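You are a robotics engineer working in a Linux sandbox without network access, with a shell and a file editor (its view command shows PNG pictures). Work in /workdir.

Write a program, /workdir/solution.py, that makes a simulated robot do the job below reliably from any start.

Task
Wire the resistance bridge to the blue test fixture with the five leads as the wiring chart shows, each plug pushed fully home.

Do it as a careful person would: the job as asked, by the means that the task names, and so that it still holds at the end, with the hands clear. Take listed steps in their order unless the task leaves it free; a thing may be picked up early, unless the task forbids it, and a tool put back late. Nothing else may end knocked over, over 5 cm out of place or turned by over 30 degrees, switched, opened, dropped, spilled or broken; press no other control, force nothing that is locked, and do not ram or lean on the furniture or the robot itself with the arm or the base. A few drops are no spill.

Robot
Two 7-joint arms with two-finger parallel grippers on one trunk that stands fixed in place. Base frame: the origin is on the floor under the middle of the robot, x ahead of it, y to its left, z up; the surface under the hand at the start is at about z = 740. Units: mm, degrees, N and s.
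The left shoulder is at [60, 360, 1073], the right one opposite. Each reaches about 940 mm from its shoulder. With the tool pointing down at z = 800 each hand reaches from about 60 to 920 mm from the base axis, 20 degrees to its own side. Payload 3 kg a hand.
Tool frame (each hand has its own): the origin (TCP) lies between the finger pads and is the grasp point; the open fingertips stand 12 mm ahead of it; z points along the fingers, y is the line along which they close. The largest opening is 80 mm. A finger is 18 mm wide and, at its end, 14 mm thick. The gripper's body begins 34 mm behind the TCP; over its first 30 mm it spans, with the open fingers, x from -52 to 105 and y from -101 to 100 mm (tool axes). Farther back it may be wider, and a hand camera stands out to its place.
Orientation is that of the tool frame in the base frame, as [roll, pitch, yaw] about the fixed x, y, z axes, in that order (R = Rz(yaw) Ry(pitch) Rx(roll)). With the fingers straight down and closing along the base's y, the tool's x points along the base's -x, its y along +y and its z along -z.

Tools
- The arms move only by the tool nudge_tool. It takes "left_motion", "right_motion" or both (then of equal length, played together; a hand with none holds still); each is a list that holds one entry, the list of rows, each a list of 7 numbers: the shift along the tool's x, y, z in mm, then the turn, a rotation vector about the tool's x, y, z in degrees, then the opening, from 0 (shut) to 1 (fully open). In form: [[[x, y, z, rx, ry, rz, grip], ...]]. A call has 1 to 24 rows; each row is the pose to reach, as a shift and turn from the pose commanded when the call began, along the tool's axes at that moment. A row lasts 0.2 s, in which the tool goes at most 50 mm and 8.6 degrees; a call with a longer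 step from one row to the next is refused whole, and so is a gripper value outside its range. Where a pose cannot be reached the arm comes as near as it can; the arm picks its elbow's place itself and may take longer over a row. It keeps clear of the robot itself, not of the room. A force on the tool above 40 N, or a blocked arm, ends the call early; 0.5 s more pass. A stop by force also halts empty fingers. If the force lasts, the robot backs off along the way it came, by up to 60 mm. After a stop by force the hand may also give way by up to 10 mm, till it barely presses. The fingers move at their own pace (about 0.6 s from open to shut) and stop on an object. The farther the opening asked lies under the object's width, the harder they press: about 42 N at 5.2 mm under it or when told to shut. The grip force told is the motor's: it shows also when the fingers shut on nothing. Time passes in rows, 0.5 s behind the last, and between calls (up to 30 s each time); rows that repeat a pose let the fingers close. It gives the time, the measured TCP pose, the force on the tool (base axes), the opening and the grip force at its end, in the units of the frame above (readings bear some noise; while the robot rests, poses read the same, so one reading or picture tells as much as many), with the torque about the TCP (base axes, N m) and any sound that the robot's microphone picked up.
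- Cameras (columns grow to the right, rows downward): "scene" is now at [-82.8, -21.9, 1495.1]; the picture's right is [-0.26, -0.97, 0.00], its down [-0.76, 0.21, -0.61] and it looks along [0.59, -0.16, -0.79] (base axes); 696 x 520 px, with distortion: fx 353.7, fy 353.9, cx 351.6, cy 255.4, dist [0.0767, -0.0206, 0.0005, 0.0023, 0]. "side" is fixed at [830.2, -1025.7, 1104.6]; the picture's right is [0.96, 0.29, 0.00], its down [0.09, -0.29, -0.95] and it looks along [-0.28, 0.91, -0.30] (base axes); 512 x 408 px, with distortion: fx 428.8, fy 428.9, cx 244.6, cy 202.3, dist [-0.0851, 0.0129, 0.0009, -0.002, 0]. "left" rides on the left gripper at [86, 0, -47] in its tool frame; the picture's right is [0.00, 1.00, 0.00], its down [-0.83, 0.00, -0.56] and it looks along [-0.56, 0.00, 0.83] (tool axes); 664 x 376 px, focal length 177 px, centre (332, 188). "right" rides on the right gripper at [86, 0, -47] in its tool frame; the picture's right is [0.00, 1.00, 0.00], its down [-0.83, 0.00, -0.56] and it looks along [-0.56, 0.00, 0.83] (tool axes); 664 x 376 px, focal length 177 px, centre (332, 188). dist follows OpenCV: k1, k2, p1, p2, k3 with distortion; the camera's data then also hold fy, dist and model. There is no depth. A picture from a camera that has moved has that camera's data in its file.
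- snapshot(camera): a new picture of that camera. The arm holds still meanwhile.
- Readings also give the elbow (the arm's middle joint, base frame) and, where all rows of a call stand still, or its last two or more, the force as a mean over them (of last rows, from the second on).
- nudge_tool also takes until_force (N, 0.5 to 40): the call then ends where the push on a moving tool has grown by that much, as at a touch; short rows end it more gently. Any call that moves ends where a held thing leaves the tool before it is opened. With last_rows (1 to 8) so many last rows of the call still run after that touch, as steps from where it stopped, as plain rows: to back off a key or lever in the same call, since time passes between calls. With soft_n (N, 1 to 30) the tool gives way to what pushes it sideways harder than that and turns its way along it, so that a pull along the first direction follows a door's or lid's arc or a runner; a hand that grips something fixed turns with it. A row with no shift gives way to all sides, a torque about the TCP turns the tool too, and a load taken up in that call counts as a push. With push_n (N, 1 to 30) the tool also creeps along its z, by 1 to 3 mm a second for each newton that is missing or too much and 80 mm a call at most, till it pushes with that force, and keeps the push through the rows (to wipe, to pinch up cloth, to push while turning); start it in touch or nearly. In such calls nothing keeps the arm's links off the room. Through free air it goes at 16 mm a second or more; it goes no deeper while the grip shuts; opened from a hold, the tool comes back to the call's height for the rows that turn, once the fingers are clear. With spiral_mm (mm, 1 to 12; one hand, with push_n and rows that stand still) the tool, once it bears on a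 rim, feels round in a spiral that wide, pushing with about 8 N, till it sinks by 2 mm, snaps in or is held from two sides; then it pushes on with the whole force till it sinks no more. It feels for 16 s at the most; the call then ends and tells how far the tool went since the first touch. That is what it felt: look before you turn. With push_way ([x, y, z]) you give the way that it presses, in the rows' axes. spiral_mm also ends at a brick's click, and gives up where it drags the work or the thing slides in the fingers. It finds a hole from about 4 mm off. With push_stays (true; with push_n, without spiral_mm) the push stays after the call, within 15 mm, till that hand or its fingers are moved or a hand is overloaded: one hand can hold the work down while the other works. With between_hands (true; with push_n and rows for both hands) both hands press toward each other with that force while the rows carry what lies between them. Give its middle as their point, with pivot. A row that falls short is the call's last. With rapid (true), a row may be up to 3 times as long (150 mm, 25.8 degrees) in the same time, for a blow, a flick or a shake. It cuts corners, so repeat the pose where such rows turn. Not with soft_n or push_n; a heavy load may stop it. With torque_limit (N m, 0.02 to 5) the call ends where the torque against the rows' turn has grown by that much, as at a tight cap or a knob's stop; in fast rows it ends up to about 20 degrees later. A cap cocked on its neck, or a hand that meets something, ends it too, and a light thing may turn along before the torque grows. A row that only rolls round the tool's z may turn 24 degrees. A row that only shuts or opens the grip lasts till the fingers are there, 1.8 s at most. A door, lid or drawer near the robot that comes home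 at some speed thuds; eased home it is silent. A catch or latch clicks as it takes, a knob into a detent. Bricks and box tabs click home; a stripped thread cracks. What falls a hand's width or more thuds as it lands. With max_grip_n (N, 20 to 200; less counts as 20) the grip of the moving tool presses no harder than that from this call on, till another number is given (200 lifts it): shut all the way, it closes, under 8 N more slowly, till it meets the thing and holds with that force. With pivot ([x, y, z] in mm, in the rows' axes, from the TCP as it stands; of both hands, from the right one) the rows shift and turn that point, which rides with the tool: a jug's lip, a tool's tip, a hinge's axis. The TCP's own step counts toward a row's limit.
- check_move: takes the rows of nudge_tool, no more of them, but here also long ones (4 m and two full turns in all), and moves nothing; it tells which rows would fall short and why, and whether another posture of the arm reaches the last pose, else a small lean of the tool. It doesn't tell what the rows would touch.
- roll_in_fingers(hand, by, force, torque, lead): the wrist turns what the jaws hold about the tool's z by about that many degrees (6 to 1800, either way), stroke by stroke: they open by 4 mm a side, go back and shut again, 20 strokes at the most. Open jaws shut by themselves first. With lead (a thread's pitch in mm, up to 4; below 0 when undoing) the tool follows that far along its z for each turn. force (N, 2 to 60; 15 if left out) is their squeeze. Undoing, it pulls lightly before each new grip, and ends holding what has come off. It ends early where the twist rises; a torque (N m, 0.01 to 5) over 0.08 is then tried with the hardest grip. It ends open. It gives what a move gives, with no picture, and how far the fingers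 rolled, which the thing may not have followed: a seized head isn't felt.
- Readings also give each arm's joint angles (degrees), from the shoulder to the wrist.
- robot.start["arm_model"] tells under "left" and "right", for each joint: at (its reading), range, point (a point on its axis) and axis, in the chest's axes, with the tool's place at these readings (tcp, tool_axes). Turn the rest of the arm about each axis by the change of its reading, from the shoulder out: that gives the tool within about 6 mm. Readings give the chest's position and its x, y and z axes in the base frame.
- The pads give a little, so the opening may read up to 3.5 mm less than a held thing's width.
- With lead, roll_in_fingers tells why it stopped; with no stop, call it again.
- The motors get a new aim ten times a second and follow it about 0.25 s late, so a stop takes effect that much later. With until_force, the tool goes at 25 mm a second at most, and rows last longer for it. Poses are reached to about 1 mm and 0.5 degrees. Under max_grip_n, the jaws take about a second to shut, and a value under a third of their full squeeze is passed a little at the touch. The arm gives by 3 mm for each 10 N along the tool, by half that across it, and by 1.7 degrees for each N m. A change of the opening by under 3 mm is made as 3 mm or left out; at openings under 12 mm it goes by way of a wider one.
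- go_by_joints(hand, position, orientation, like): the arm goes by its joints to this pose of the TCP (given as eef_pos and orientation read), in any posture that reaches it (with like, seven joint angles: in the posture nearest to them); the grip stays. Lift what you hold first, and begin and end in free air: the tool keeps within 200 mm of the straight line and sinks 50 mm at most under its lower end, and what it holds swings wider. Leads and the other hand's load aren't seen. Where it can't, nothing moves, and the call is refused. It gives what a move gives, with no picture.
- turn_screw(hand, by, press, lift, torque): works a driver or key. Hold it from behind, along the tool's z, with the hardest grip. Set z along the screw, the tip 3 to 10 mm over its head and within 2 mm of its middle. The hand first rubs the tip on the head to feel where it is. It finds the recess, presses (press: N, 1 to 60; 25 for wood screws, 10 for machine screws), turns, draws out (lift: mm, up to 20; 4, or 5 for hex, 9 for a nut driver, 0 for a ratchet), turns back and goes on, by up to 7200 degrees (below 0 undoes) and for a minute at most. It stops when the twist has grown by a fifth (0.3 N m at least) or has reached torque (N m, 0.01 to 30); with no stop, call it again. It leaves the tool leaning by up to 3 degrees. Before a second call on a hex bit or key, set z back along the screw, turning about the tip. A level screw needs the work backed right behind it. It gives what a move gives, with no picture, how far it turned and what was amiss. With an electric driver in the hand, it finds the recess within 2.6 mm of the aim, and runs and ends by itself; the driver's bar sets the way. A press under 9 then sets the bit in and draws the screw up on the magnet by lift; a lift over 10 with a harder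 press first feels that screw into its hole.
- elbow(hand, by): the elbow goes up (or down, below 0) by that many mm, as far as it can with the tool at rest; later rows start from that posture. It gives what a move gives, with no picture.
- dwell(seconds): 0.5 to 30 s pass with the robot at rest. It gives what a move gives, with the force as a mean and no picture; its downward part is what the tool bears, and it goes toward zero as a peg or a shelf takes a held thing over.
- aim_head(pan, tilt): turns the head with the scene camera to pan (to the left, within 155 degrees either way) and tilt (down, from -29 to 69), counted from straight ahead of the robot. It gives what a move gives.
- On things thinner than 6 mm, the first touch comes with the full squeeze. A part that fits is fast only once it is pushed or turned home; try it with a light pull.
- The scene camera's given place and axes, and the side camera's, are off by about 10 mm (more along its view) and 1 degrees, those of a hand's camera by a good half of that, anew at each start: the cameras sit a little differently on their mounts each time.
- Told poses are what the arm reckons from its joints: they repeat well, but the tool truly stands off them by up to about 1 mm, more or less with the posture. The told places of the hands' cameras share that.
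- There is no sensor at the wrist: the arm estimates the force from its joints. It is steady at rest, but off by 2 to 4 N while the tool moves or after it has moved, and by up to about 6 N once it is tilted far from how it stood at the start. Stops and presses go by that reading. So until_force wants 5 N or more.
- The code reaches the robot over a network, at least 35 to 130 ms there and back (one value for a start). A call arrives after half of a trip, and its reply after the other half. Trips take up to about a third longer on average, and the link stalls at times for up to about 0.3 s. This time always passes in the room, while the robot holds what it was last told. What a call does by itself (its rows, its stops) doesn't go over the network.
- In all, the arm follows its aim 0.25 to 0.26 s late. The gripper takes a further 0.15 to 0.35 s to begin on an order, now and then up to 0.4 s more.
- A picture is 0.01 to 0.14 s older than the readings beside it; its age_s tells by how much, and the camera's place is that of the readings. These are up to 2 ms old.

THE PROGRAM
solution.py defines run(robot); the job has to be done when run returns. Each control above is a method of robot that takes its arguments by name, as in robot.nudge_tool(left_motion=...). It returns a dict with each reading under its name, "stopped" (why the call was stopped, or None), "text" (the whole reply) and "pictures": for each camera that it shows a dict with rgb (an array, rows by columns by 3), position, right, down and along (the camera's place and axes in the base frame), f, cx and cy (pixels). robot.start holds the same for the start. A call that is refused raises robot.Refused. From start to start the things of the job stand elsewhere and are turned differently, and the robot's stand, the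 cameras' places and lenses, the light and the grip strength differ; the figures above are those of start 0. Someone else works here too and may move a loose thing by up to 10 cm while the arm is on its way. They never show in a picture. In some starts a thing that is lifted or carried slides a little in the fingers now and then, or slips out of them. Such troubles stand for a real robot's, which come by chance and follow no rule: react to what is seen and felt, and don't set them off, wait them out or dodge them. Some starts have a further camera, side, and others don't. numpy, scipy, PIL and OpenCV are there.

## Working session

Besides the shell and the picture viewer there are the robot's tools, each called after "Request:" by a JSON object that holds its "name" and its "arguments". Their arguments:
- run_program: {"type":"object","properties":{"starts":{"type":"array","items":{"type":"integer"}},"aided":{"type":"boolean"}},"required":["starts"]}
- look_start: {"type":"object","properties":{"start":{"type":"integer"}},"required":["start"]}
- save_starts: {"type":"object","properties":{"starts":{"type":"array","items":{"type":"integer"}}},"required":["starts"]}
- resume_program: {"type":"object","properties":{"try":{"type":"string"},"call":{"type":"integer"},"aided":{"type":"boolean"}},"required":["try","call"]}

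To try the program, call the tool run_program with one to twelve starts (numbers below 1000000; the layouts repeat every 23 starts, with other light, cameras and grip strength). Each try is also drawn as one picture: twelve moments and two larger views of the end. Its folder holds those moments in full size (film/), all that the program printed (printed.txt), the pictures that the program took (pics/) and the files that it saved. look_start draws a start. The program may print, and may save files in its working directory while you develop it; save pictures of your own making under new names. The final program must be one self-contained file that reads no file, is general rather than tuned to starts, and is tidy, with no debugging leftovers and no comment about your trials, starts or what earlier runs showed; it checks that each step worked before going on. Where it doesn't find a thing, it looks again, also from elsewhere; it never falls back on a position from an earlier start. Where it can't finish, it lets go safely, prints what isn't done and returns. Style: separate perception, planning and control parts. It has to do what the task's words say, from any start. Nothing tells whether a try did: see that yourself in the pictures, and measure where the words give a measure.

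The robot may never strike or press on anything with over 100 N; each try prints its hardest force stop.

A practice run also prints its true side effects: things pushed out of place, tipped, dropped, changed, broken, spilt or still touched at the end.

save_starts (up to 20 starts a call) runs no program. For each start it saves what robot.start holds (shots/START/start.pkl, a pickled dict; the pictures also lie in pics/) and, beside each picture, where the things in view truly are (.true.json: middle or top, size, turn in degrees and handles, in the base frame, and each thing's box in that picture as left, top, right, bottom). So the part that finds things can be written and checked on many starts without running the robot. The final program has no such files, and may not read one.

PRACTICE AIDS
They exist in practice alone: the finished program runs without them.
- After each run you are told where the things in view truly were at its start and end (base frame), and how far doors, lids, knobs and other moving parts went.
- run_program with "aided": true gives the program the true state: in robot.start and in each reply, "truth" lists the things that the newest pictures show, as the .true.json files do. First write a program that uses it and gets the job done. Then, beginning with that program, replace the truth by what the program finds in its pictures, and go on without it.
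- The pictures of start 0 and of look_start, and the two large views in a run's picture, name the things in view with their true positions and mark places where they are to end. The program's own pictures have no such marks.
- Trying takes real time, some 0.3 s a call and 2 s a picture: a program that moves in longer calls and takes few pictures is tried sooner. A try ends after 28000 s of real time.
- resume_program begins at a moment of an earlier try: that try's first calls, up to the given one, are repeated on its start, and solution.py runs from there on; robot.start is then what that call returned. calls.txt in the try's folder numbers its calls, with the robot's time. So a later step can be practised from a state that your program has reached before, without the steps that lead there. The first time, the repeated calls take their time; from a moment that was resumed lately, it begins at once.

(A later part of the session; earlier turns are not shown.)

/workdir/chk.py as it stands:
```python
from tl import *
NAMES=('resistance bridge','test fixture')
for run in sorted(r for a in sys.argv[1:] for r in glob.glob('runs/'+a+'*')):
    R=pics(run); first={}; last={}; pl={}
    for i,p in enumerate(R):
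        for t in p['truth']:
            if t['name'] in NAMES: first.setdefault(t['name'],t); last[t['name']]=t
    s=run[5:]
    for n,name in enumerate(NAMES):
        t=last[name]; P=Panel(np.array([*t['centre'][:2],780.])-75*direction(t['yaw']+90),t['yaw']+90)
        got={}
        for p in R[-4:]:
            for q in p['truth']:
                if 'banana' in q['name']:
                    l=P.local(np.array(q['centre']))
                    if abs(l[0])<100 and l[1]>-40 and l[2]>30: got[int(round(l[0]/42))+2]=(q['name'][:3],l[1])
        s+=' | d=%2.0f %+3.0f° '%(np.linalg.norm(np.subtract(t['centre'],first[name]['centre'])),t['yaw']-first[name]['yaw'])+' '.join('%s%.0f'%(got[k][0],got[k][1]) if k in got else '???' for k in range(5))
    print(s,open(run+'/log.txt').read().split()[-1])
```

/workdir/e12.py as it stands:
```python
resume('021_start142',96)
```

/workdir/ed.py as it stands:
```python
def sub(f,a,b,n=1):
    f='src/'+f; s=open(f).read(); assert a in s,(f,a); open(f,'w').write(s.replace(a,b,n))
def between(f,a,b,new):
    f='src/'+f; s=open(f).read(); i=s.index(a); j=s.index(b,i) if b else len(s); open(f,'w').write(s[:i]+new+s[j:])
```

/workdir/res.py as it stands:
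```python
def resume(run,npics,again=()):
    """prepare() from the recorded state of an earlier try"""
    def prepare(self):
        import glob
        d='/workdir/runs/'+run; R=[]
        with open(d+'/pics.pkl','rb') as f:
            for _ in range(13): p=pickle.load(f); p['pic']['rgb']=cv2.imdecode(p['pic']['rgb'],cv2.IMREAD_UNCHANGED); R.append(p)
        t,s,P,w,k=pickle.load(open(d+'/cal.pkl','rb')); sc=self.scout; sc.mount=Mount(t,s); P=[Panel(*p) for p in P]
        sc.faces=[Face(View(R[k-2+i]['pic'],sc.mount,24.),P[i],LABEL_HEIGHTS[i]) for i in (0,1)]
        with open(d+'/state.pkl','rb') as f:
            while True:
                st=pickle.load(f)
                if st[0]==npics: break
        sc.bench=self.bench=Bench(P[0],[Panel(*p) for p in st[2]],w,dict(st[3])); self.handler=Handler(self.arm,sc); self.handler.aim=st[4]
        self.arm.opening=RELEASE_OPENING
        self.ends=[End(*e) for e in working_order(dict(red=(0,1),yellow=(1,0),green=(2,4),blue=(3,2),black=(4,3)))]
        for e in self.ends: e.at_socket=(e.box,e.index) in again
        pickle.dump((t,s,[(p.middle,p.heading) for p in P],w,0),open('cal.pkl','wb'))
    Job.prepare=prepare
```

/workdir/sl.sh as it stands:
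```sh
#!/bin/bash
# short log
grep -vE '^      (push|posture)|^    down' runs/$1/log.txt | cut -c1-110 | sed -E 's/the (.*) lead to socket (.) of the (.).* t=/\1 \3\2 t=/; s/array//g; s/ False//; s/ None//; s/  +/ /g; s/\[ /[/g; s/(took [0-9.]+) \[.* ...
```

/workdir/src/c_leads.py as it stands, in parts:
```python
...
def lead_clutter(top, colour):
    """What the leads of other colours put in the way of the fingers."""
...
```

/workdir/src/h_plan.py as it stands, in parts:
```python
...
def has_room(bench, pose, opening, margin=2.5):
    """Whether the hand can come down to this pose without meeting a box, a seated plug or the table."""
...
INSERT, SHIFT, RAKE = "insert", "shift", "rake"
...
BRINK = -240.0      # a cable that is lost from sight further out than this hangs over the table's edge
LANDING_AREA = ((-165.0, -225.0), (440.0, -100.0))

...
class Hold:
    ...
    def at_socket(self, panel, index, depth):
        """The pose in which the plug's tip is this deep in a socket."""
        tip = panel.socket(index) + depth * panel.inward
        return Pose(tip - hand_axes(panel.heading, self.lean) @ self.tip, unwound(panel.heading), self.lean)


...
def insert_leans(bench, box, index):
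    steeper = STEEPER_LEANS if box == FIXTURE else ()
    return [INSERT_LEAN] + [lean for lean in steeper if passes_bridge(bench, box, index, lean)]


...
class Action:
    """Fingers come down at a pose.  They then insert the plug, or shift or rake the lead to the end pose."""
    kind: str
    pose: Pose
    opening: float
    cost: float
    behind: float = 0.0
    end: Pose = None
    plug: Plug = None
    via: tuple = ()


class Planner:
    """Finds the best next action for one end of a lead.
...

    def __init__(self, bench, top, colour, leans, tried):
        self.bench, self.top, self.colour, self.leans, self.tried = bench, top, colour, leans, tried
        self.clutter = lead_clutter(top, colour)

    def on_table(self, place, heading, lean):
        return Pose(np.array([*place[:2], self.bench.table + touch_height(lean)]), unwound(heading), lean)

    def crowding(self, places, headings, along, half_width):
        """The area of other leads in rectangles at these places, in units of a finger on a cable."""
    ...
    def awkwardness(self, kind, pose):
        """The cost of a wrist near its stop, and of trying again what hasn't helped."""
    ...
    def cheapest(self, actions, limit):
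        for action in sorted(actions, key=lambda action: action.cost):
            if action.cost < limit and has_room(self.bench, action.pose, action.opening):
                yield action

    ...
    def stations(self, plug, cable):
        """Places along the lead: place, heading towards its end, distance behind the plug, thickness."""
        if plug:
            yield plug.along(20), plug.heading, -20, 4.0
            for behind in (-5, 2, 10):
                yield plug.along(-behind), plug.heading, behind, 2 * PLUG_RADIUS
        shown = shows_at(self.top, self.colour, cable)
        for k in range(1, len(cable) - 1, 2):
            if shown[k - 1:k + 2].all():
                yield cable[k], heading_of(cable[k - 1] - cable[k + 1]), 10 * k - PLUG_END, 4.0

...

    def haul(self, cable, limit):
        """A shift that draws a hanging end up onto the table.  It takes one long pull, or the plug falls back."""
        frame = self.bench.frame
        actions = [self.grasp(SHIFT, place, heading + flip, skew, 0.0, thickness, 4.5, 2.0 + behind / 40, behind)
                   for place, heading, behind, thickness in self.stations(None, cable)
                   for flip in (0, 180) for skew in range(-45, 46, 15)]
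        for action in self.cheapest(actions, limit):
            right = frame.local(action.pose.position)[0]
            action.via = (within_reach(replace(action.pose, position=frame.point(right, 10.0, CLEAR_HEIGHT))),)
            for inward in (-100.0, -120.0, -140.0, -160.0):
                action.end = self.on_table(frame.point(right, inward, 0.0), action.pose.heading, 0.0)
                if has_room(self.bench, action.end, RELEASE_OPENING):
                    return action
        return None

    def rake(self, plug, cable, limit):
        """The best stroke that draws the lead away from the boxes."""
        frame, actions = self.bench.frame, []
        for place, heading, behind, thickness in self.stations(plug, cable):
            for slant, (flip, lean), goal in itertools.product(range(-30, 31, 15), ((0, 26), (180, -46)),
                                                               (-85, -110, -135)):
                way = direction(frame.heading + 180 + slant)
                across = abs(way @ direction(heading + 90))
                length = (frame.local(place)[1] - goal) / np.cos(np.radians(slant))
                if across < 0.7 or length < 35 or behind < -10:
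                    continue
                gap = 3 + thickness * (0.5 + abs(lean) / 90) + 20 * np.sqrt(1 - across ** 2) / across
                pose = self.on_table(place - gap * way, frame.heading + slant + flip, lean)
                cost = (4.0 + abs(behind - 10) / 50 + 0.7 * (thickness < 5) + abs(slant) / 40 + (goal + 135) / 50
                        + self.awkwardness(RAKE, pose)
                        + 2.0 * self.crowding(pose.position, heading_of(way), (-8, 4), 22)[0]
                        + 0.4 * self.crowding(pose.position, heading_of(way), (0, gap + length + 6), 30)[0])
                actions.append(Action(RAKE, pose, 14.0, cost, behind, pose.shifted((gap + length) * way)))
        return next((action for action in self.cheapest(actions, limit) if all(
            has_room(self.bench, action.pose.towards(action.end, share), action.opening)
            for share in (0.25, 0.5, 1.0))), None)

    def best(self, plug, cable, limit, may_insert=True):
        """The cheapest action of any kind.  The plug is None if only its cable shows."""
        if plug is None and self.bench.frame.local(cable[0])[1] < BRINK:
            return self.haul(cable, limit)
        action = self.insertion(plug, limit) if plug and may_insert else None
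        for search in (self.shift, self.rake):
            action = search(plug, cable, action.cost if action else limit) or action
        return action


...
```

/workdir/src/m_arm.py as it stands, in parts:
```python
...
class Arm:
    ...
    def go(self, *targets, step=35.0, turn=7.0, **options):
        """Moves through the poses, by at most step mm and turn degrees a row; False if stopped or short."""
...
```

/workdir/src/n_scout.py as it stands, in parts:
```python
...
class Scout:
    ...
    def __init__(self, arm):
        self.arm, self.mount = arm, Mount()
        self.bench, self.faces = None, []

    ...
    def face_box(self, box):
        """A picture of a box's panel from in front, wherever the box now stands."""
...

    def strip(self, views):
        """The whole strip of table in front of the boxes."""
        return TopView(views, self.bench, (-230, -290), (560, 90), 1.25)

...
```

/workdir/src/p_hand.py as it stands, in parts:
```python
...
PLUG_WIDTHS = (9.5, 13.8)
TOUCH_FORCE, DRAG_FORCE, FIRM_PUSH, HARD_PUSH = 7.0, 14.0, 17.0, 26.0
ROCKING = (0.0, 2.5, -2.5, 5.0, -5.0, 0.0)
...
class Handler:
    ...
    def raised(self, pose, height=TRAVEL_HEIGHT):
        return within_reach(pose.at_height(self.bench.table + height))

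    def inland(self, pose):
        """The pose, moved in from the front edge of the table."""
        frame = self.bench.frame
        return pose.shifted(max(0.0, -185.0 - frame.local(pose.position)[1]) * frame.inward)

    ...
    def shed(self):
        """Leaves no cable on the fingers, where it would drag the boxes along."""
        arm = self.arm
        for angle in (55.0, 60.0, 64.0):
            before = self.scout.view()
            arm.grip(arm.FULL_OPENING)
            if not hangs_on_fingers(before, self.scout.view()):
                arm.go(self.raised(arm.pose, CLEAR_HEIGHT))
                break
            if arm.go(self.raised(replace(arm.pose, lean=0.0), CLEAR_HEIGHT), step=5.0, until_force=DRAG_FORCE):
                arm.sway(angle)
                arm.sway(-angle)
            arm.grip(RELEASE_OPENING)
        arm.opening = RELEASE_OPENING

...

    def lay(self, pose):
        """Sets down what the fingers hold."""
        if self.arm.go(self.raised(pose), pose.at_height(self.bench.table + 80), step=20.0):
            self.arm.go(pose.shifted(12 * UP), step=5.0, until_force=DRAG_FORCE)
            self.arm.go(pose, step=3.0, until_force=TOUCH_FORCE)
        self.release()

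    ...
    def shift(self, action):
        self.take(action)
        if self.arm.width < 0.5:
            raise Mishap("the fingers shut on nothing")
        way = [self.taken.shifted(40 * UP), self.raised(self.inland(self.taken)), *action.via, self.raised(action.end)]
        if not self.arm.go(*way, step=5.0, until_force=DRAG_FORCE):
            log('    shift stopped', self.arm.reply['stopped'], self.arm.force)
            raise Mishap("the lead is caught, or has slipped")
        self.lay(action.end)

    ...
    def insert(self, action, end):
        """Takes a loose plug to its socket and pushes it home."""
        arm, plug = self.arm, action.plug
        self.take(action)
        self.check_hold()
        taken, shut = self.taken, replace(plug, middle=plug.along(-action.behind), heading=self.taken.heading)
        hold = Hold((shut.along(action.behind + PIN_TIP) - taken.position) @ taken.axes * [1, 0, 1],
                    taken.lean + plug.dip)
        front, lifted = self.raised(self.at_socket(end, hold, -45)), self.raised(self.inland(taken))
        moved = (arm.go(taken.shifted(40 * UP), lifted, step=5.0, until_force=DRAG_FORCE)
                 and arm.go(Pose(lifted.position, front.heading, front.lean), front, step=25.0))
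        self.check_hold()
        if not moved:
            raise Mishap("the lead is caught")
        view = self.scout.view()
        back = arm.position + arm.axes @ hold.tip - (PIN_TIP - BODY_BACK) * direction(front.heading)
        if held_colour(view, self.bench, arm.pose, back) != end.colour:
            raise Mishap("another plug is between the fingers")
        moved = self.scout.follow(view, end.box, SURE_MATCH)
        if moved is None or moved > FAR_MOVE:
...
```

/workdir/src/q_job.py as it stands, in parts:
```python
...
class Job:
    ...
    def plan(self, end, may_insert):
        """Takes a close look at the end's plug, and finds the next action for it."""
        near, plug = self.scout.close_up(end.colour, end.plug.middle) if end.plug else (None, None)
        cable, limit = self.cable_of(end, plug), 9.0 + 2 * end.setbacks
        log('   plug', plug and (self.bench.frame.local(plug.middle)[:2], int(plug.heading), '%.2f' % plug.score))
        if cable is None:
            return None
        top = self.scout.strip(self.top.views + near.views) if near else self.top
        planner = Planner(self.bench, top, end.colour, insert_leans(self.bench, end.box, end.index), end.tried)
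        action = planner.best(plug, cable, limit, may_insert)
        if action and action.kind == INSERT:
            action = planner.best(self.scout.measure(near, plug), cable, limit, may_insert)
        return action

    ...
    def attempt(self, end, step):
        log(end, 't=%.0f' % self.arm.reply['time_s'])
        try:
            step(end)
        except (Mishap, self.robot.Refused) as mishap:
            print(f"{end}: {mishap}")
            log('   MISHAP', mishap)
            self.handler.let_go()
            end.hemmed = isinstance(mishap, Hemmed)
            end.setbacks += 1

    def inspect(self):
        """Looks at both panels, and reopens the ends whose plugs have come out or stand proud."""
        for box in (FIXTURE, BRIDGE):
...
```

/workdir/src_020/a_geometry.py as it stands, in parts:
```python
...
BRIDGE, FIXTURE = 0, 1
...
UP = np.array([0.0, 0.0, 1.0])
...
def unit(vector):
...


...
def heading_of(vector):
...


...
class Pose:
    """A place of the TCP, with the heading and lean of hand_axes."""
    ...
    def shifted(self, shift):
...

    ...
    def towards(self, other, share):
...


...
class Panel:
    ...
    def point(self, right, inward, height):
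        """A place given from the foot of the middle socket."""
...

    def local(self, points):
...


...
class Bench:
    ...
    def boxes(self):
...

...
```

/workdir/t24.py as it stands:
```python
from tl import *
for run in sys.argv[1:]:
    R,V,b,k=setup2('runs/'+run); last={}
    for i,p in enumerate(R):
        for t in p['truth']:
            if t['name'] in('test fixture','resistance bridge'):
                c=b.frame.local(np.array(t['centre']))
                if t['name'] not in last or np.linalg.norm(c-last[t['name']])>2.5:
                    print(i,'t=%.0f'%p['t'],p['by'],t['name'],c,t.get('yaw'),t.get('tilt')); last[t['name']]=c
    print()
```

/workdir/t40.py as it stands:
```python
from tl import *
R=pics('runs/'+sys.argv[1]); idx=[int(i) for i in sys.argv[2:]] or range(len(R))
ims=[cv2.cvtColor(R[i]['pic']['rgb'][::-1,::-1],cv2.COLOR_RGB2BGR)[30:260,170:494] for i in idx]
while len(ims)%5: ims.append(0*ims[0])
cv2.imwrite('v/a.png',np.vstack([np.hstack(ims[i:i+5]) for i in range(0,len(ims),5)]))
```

Request:
{"name": "resume_program", "arguments": {"try": "021_start142", "call": 537, "aided": true}}

```text
start 142: the program ran to its end; ended at 1808 s after 475 calls; force stops 0; side effects: none; picture: runs/024_start142/film.png
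truly, at the start (base frame, mm): blue test lead middle [498.0, -159.0, 742.0]; blue banana plug middle [313.0, 18.0, 746.0], turned 46.0 degrees; blue banana plug middle [684.0, -336.0, 746.0], turned 46.0 degrees; red test lead middle [528.0, -144.0, 742.0]; red banana plug middle [343.0, 35.0, 746.0], turned 46.0 degrees; red banana plug middle [712.0, -321.0, 746.0], turned 46.0 degrees; black test lead middle [529.0, -76.0, 742.0]; black banana plug middle [341.0, 98.0, 746.0], turned 47.0 degrees; black banana plug middle [718.0, -250.0, 746.0], turned 47.0 degrees; yellow test lead middle [594.0, -70.0, 742.0]; yellow banana plug middle [415.0, 113.0, 746.0], turned 44.0 degrees; yellow banana plug middle [774.0, -254.0, 746.0], turned 44.0 degrees; green test lead middle [633.0, -62.0, 742.0]; green banana plug middle [454.0, 122.0, 746.0], turned 44.0 degrees; green banana plug middle [811.0, -246.0, 746.0], turned 44.0 degrees; resistance bridge middle [608.0, 153.0, 792.0], turned -45.0 degrees
truly, at the end (base frame, mm): blue test lead middle [543.0, -66.0, 780.0]; blue banana plug middle [558.0, 39.0, 780.0], turned -46.0 degrees; blue banana plug middle [717.0, -87.0, 780.0], turned 127.0 degrees; red test lead middle [509.0, -51.0, 776.0]; red banana plug middle [470.0, 130.0, 780.0], turned -46.0 degrees; red banana plug middle [692.0, -54.0, 780.0], turned 127.0 degrees; black test lead middle [559.0, -93.0, 762.0]; black banana plug middle [587.0, 9.0, 780.0], turned -46.0 degrees; black banana plug middle [742.0, -121.0, 780.0], turned 127.0 degrees; yellow test lead middle [517.0, -58.0, 760.0]; yellow banana plug middle [500.0, 100.0, 780.0], turned 135.0 degrees; yellow banana plug middle [667.0, -20.0, 780.0], turned 127.0 degrees; green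 test lead middle [427.0, -75.0, 703.0]; green banana plug middle [528.0, 69.0, 780.0], turned -46.0 degrees; green banana plug middle [396.0, -109.0, 508.0], turned -136.0 degrees; resistance bridge middle [592.0, 130.0, 792.0], turned -46.0 degrees
the green lead to socket 5 of the fixture: the lead is caught, or has slipped
the green lead to socket 5 of the fixture: no single plug is between the fingers
the green lead to socket 5 of the fixture: no single plug is between the fingers
the green lead to socket 5 of the fixture: a finger stands on another lead
the green lead to socket 5 of the fixture: no single plug is between the fingers
the green lead to socket 5 of the fixture: a finger stands on another lead
the green lead to socket 5 of the fixture: the fingers shut on nothing
the green lead to socket 5 of the fixture: a finger stands on another lead
the green lead to socket 5 of the fixture: the way down is blocked
Not done: the green lead to socket 5 of the fixture
```

```bash
cd /workdir && ./sl.sh 024_start142 | cut -c1-400; python chk.py 024
```

```text
#p4 c8 green f5 t=925|plug|shift 3.5 beh 58 hd -97 lean 0 [130.8 -250.2] [130.8, -140. ], -97|took 2.6 z-0.4|hangs 3512|hangs 0
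#p12 c48 green f5 t=1012|plug|shift 3.8 beh 38 hd 70 lean 0 [116.4 -259.8] [116.4, -120. ], 70|took 3.0 z-0.4|hangs 4207|hangs 1
#p20 c84 green f5 t=1086|plug|shift 4.3 beh 58 hd -106 lean 0 [106.1 -242.5] [106.1, -120. ], -106|took 2.3 z3.2|hangs 9
#p26 c119 green f5 t=1160|plug|shift 9.5 beh 138 hd -108 lean 0 [51.1 -158.9] [85.9, -130.3], -87|took 4.0 z-0.4|shift stopped stopped in row 17 right hand: the force on the tool changed by as much as was asked; the c|MISHAP the lead is caught, or has slipped|hangs 0
#p32 c147 green f5 t=1212|plug [1.5, -55. ], 47, '0.52'|measure 0.52 -> 0.30 dip -21.7 lift 4.7|insert 0.0 hd 47 lean 26 [2. -65.]|took 0.0 z0.2|width 0.0 [1.9 -65. 14.9]|MISHAP no single plug is between the fingers|hangs 50
#p40 c172 green f5 t=1252|plug [1.5, -54.5], 48, '0.53'|measure 0.53 -> 0.29 dip 24.9 lift -0.6|insert 1.1 hd 38 lean 26 [2. -64.5]|took 0.0 z0.1|width 0.0 [2.5 -63.9 14.8]|MISHAP no single plug is between the fingers|hangs 0
#p48 c195 green f5 t=1291|plug|shift 7.4 beh 38 hd -57 lean 0 [98.6 -230.5] [136.8, -196.8], -91|took 2.6 z3.8|hangs 0
#p55 c227 green f5 t=1354|plug [1.6, -55.3], 48, '0.52'|measure 0.52 -> 0.29 dip 25.9 lift -1.6|insert 1.8 hd 58 lean 26 [2.2 -65.3]|MISHAP a finger stands on another lead|hangs 4116|hangs 0
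#p65 c260 green f5 t=1407|plug|shift 3.5 beh 58 hd -85 lean 0 [86. -240.4] [86., -120.], -85|took 2.3 z-0.4|hangs 3975|hangs 0
#p74 c299 green f5 t=1495|plug|shift 4.1 beh 38 hd -58 lean 0 [65.5 -252.6] [65.5, -140. ], -58|took 2.3 z-0.5|hangs 3883|hangs 0
#p83 c341 green f5 t=1586|plug [1.6, -55.2], 47, '0.54'|measure 0.54 -> 0.29 dip -8.4 lift 5.7|insert 2.9 hd 47 lean 26 [2. -65.2]|took 0.0 z0.3|width 0.0 [2. -66. 15.]|MISHAP no single plug is between the fingers|hangs 4173|hangs 618|hangs 0
#p95 c380 green f5 t=1654|plug [1.7, -55.4], 47, '0.54'|measure 0.54 -> 0.29 dip -4.0 lift -0.0|insert 3.9 hd 27 lean 26 [2.1 -65.4]|MISHAP a finger stands on another lead|hangs 47
#p103 c405 green f5 t=1693|plug [1. , -55.1], 47, '0.54'|shift 4.3 beh 38 hd 58 lean 0 [3.2 -93.6] [-64.9, -139.4], 91|took 0.0 z|MISHAP the fingers shut on nothing|hangs 589|hangs 0
#p112 c435 green f5 t=1745|plug [1.5, -54.4], 46, '0.53'|measure 0.53 -> 0.29 dip -24.0 lift 4.4|insert 4.0 hd 66 lean 26 [1.8 -64.4]|MISHAP a finger stands on another lead|hangs 0
#p120 c458 green f5 t=1780|plug [2.1, -54.4], 47, '0.53'|shift 4.7 beh -5 hd 47 lean 12 [2. -49.4] [-96.5, -109.5], 90|MISHAP the way down is blocked|hangs 0|hangs 1|END wall 1695|
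024_start142 | d=31  -1° red-13 yel-12 gre-13 blu-13 bla-13 | d= 0  +0° yel-12 red-12 blu-12 bla-13 ??? 1695
```

```bash
cd /workdir && python t24.py 024_start142 && python t40.py 024_start142 4 5 6 7 12 13 14 15 20 21
```

```text
0 t=919 ['look', 'look_down'] test fixture [260.6  66.8  44.3] -53.0 0
2 t=923 ['look', 'look_down'] resistance bridge [ 1.1 76.6 51.3] -45.0 0
26 t=1193 ['shed', 'release'] resistance bridge [ 5.9 46.2 51.3] -46.0 0
```

View /workdir/v/a.png

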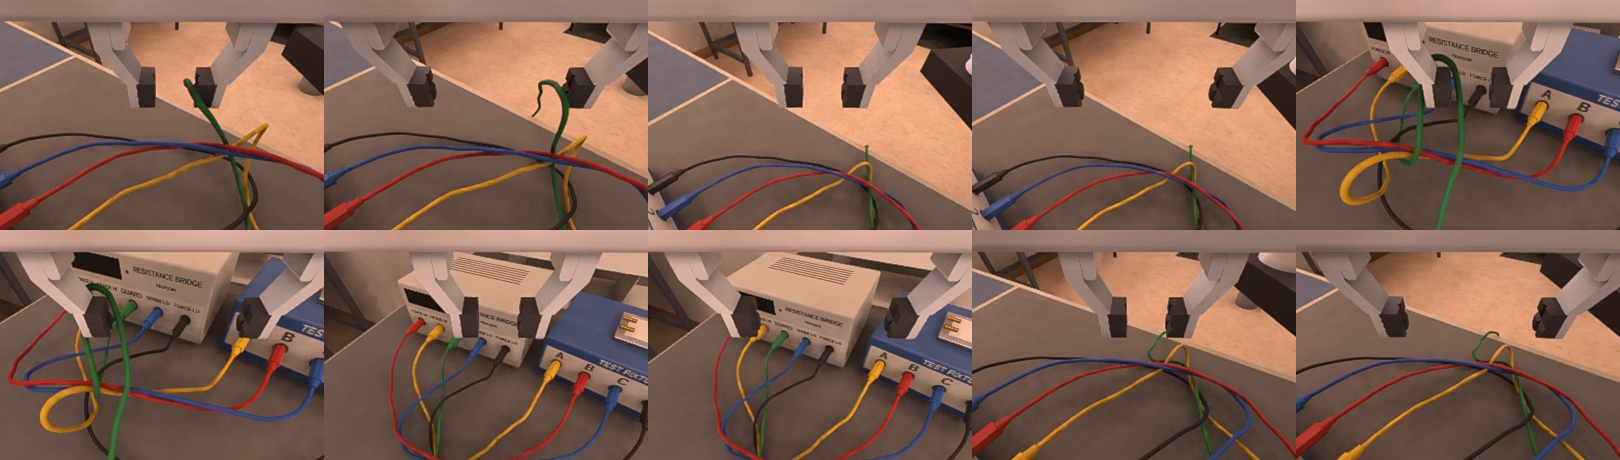

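```bash
cd /workdir && cat > /tmp/p1.py <<'E'
from ed import *
sub('h_plan.py','''    via: tuple = ()
''','')
between('h_plan.py','    def haul(self, cable, limit):','    def rake(self, plug, cable, limit):','''    def sweep(self, cable, limit):
        """A long stroke that draws a hanging end up onto the table, by straightening the lead along the boxes."""
        frame, actions = self.bench.frame, []
        anchor = frame.local(cable[-1])
        goal = frame.point(np.clip(anchor[0] + self.side * SWEEP_LENGTH, -170.0, 470.0), -160.0, 0.0)
        for place, _, behind, _ in self.stations(None, cable):
            way = unit((goal - place) * [1, 1, 0])
            for turn in (90.0, -90.0):
                pose = self.on_table(place - 32.0 * way, heading_of(way) + turn, 0.0)
                cost = (2.0 + behind / 40 + self.awkwardness(RAKE, pose)
                        + 2.0 * self.crowding(pose.position, heading_of(way), (-22, 22), 10)[0])
                actions.append(Action(RAKE, pose, 14.0, cost, behind, self.on_table(goal, pose.heading, 0.0)))
        return self.clear_stroke(actions, limit)

''')
sub('h_plan.py','''        return next((action for action in self.cheapest(actions, limit) if all(
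            has_room(self.bench, action.pose.towards(action.end, share), action.opening)
            for share in (0.25, 0.5, 1.0))), None)
''','''        return self.clear_stroke(actions, limit)

    def clear_stroke(self, actions, limit):
        return next((action for action in self.cheapest(actions, limit) if all(
            has_room(self.bench, action.pose.towards(action.end, share), action.opening)
            for share in (0.25, 0.5, 0.75, 1.0))), None)
''')
sub('h_plan.py','''        if plug is None and self.bench.frame.local(cable[0])[1] < BRINK:
            return self.haul(cable, limit)
''','''        if plug is None and self.bench.frame.local(cable[0])[1] < BRINK:
            return self.sweep(cable, limit) if self.colour in self.bench.plugged.values() else None
''')
sub('h_plan.py','''    def __init__(self, bench, top, colour, leans, tried):
        self.bench, self.top, self.colour, self.leans, self.tried = bench, top, colour, leans, tried
        self.clutter = lead_clutter(top, colour)
''','''    def __init__(self, bench, top, end):
        self.bench, self.top, self.colour, self.tried = bench, top, end.colour, end.tried
        self.side = -1 if end.box == BRIDGE else 1
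        self.leans = insert_leans(bench, end.box, end.index)
        self.clutter = lead_clutter(top, end.colour)
''')
sub('q_job.py','Planner(self.bench, top, end.colour, insert_leans(self.bench, end.box, end.index), end.tried)','Planner(self.bench, top, end)')
sub('h_plan.py','LANDING_AREA = ','SWEEP_LENGTH = 430.0\nLANDING_AREA = ')
sub('h_plan.py','for k in range(1, len(cable) - 1, 2):','for k in range(1, len(cable) - 17, 2):')
sub('h_plan.py','''        """Places along the lead: place, heading towards its end, distance behind the plug, thickness."""
''','''        """Places along the lead, short of its other end: place, heading, distance behind the plug, thickness."""
''')
sub('p_hand.py','''        way = [self.taken.shifted(40 * UP), self.raised(self.inland(self.taken)), *action.via, self.raised(action.end)]
        if not self.arm.go(*way, step=5.0, until_force=DRAG_FORCE):
''','''        if not (self.lift() and self.arm.go(self.raised(action.end), step=5.0, until_force=PULL_FORCE)):
''')
sub('p_hand.py','''    def lay(self, pose):''','''    def lift(self):
        """Lifts what has been taken; False if it is held fast."""
        return (self.arm.go(self.taken.shifted(8 * UP), step=4.0, until_force=DRAG_FORCE)
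                and self.arm.go(self.taken.shifted(40 * UP), self.raised(self.inland(self.taken)),
                                step=5.0, until_force=PULL_FORCE))

    def lay(self, pose):''')
sub('p_hand.py','''        front, lifted = self.raised(self.at_socket(end, hold, -45)), self.raised(self.inland(taken))
        moved = (arm.go(taken.shifted(40 * UP), lifted, step=5.0, until_force=DRAG_FORCE)
                 and arm.go(Pose(lifted.position, front.heading, front.lean), front, step=25.0))
''','''        front = self.raised(self.at_socket(end, hold, -45))
        moved = self.lift() and arm.go(replace(front, position=arm.position), front, step=25.0)
''')
sub('p_hand.py','TOUCH_FORCE, DRAG_FORCE, FIRM_PUSH, HARD_PUSH = 7.0, 14.0, 17.0, 26.0','TOUCH_FORCE, PULL_FORCE, DRAG_FORCE, FIRM_PUSH, HARD_PUSH = 7.0, 10.0, 14.0, 17.0, 26.0')
sub('p_hand.py','CLEAR_HEIGHT), step=5.0, until_force=DRAG_FORCE)','CLEAR_HEIGHT), step=5.0, until_force=PULL_FORCE)')
sub('q_job.py','''            end.setbacks += 1
''','''            end.setbacks += 1
            if not end.hemmed:
                self.scout.find_boxes()
''')
sub('n_scout.py','''    def strip(self, views):''','''    def find_boxes(self):
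        for box in (FIXTURE, BRIDGE):
            self.face_box(box)

    def strip(self, views):''')
E
PYTHONPATH=. python /tmp/p1.py && ./mk.sh dbg2.py res.py e12.py
```

```text
(no output)
```

Request:
{"name": "resume_program", "arguments": {"try": "021_start142", "call": 537, "aided": true}}

```text
start 142: the program ran to its end; ended at 1086 s after 94 calls; force stops 0; side effects: none; picture: runs/025_start142/film.png
truly, at the start (base frame, mm): blue test lead middle [498.0, -159.0, 742.0]; blue banana plug middle [313.0, 18.0, 746.0], turned 46.0 degrees; blue banana plug middle [684.0, -336.0, 746.0], turned 46.0 degrees; red test lead middle [528.0, -144.0, 742.0]; red banana plug middle [343.0, 35.0, 746.0], turned 46.0 degrees; red banana plug middle [712.0, -321.0, 746.0], turned 46.0 degrees; black test lead middle [529.0, -76.0, 742.0]; black banana plug middle [341.0, 98.0, 746.0], turned 47.0 degrees; black banana plug middle [718.0, -250.0, 746.0], turned 47.0 degrees; yellow test lead middle [594.0, -70.0, 742.0]; yellow banana plug middle [415.0, 113.0, 746.0], turned 44.0 degrees; yellow banana plug middle [774.0, -254.0, 746.0], turned 44.0 degrees; green test lead middle [633.0, -62.0, 742.0]; green banana plug middle [454.0, 122.0, 746.0], turned 44.0 degrees; green banana plug middle [811.0, -246.0, 746.0], turned 44.0 degrees; resistance bridge middle [608.0, 153.0, 792.0], turned -45.0 degrees
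truly, at the end (base frame, mm): blue test lead middle [540.0, -77.0, 762.0]; blue banana plug middle [577.0, 63.0, 780.0], turned -45.0 degrees; blue banana plug middle [719.0, -87.0, 780.0], turned 127.0 degrees; red test lead middle [512.0, -41.0, 765.0]; red banana plug middle [489.0, 153.0, 780.0], turned -45.0 degrees; red banana plug middle [693.0, -55.0, 780.0], turned 127.0 degrees; black test lead middle [567.0, -108.0, 758.0]; black banana plug middle [607.0, 34.0, 780.0], turned -45.0 degrees; black banana plug middle [744.0, -121.0, 780.0], turned 127.0 degrees; yellow test lead middle [511.0, -44.0, 763.0]; yellow banana plug middle [519.0, 124.0, 780.0], turned 136.0 degrees; yellow banana plug middle [668.0, -21.0, 780.0], turned 128.0 degrees; green test lead middle [578.0, -101.0, 758.0]; green banana plug middle [548.0, 93.0, 780.0], turned -45.0 degrees; green banana plug middle [770.0, -154.0, 780.0], turned 127.0 degrees; resistance bridge middle [610.0, 155.0, 792.0], turned -45.0 degrees
the green lead to socket 5 of the fixture: the lead is caught
```

```bash
cd /workdir && ./sl.sh 025_start142 | cut -c1-400; python chk.py 025
```

```text
#p4 c8 green f5 t=925|plug|rake 3.0 beh 38 hd 65 lean 0 [113.5 -276.3] [432.4, -160. ], 65|raked [-101.1 47.1 -0.2] [-1. 3.3 2.4] stopped in row 13 right hand: the force on the tool change|MISHAP the lead is caught|hangs 0|follow 1 0.78 [-0.3 0.4] 0.0|follow 0 0.80 [-1.9 1.8] -1.2
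#p12 c34 green f5 t=970|plug [380.4, -251.6], -106, '0.85'|measure 0.85 -> 0.80 dip -1.2 lift 1.4|insert 0.0 hd -106 lean 26 [376. -243.1]|took 11.9 z-0.4|follow 1 0.63 [0.2 1.3] 0.9|enter 0.0 [0.3 5.4 0.3]|spiral [0.8 11.6 -0.2] sank|rock 2.5:11.8|rock -2.5:12.8|rock 5.0:13.|rock -5.0:13.6|rock 0.0:14.4|hangs 0|follow 1 0.72 [1.6 2.2] 0.9|lengths [31. 32. 32. 31. 31.5]|inspect 1 ['yellow', 'red',
025_start142 | d= 0  +0° red-12 yel-11 gre-13 blu-13 bla-13 | d= 1  +0° yel-12 red-13 blu-11 bla-12 gre-11 300
```

```bash
cd /workdir && cat mk.sh && wc -l src/*.py && cat dbg2.py && ./mk.sh dbg2.py && python -c "import ast;ast.parse(open('solution.py').read())"
```

```text
#!/bin/bash
cat src/[a-y]_*.py dbg.py "$@" > solution.py
  181 src/a_geometry.py
  172 src/b_sockets.py
  305 src/c_leads.py
  139 src/d_print.py
  323 src/h_plan.py
  127 src/m_arm.py
  151 src/n_scout.py
  265 src/p_hand.py
  208 src/q_job.py
 1871 total
# ---- development wrappers ----
_survey=Scout.survey
def survey(self):
    _survey(self); pickle.dump((self.mount.turn,self.mount.shift,[(p.middle,p.heading) for p in self.bench.panels],self.bench.white,len(PICS)),open('cal.pkl','wb'))
    log('mount',self.mount.turn,self.mount.shift,[(p.middle,round(float(p.heading),1)) for p in self.bench.panels])
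Scout.survey=survey
_attempt=Job.attempt
def attempt(self,end,step):
    LOG.write('#p%d c%d '%(len(PICS),CALLS[0]))
    with open('state.pkl','ab') as f: pickle.dump((len(PICS),CALLS[0],[(p.middle,p.heading) for p in self.bench.panels],dict(self.bench.plugged),self.handler.aim),f)
    return _attempt(self,end,step)
Job.attempt=attempt
CALLS=[0]
_run=run
class Counted:
    def __init__(s,r): s.r=r
    def __getattr__(s,k):
        v=getattr(s.r,k)
        if k in('start','Refused'): return v
        def f(**kw): CALLS[0]+=1; return v(**kw)
        return f
def run(robot):
    t=time.time(); _run(Counted(robot)); log('END wall %.0f'%(time.time()-t))
_play=Arm.play
def play(self,rows,**o):
    ok=_play(self,rows,**o)
    [log('      SHORT', l[-90:], self.reading('joint angles')) for l in self.reply['text'].split('\n') if 'out of reach' in l]
    st=str(self.reply['stopped'])
    if not ok and (not o.keys()&{'until_force','spiral_mm'} or np.linalg.norm(self.force)>25): log('   STOP c%d'%CALLS[0],[sys._getframe(k).f_code.co_name for k in (1,2,3,4)],self.force,st[:150])
    return ok
Arm.play=play
```

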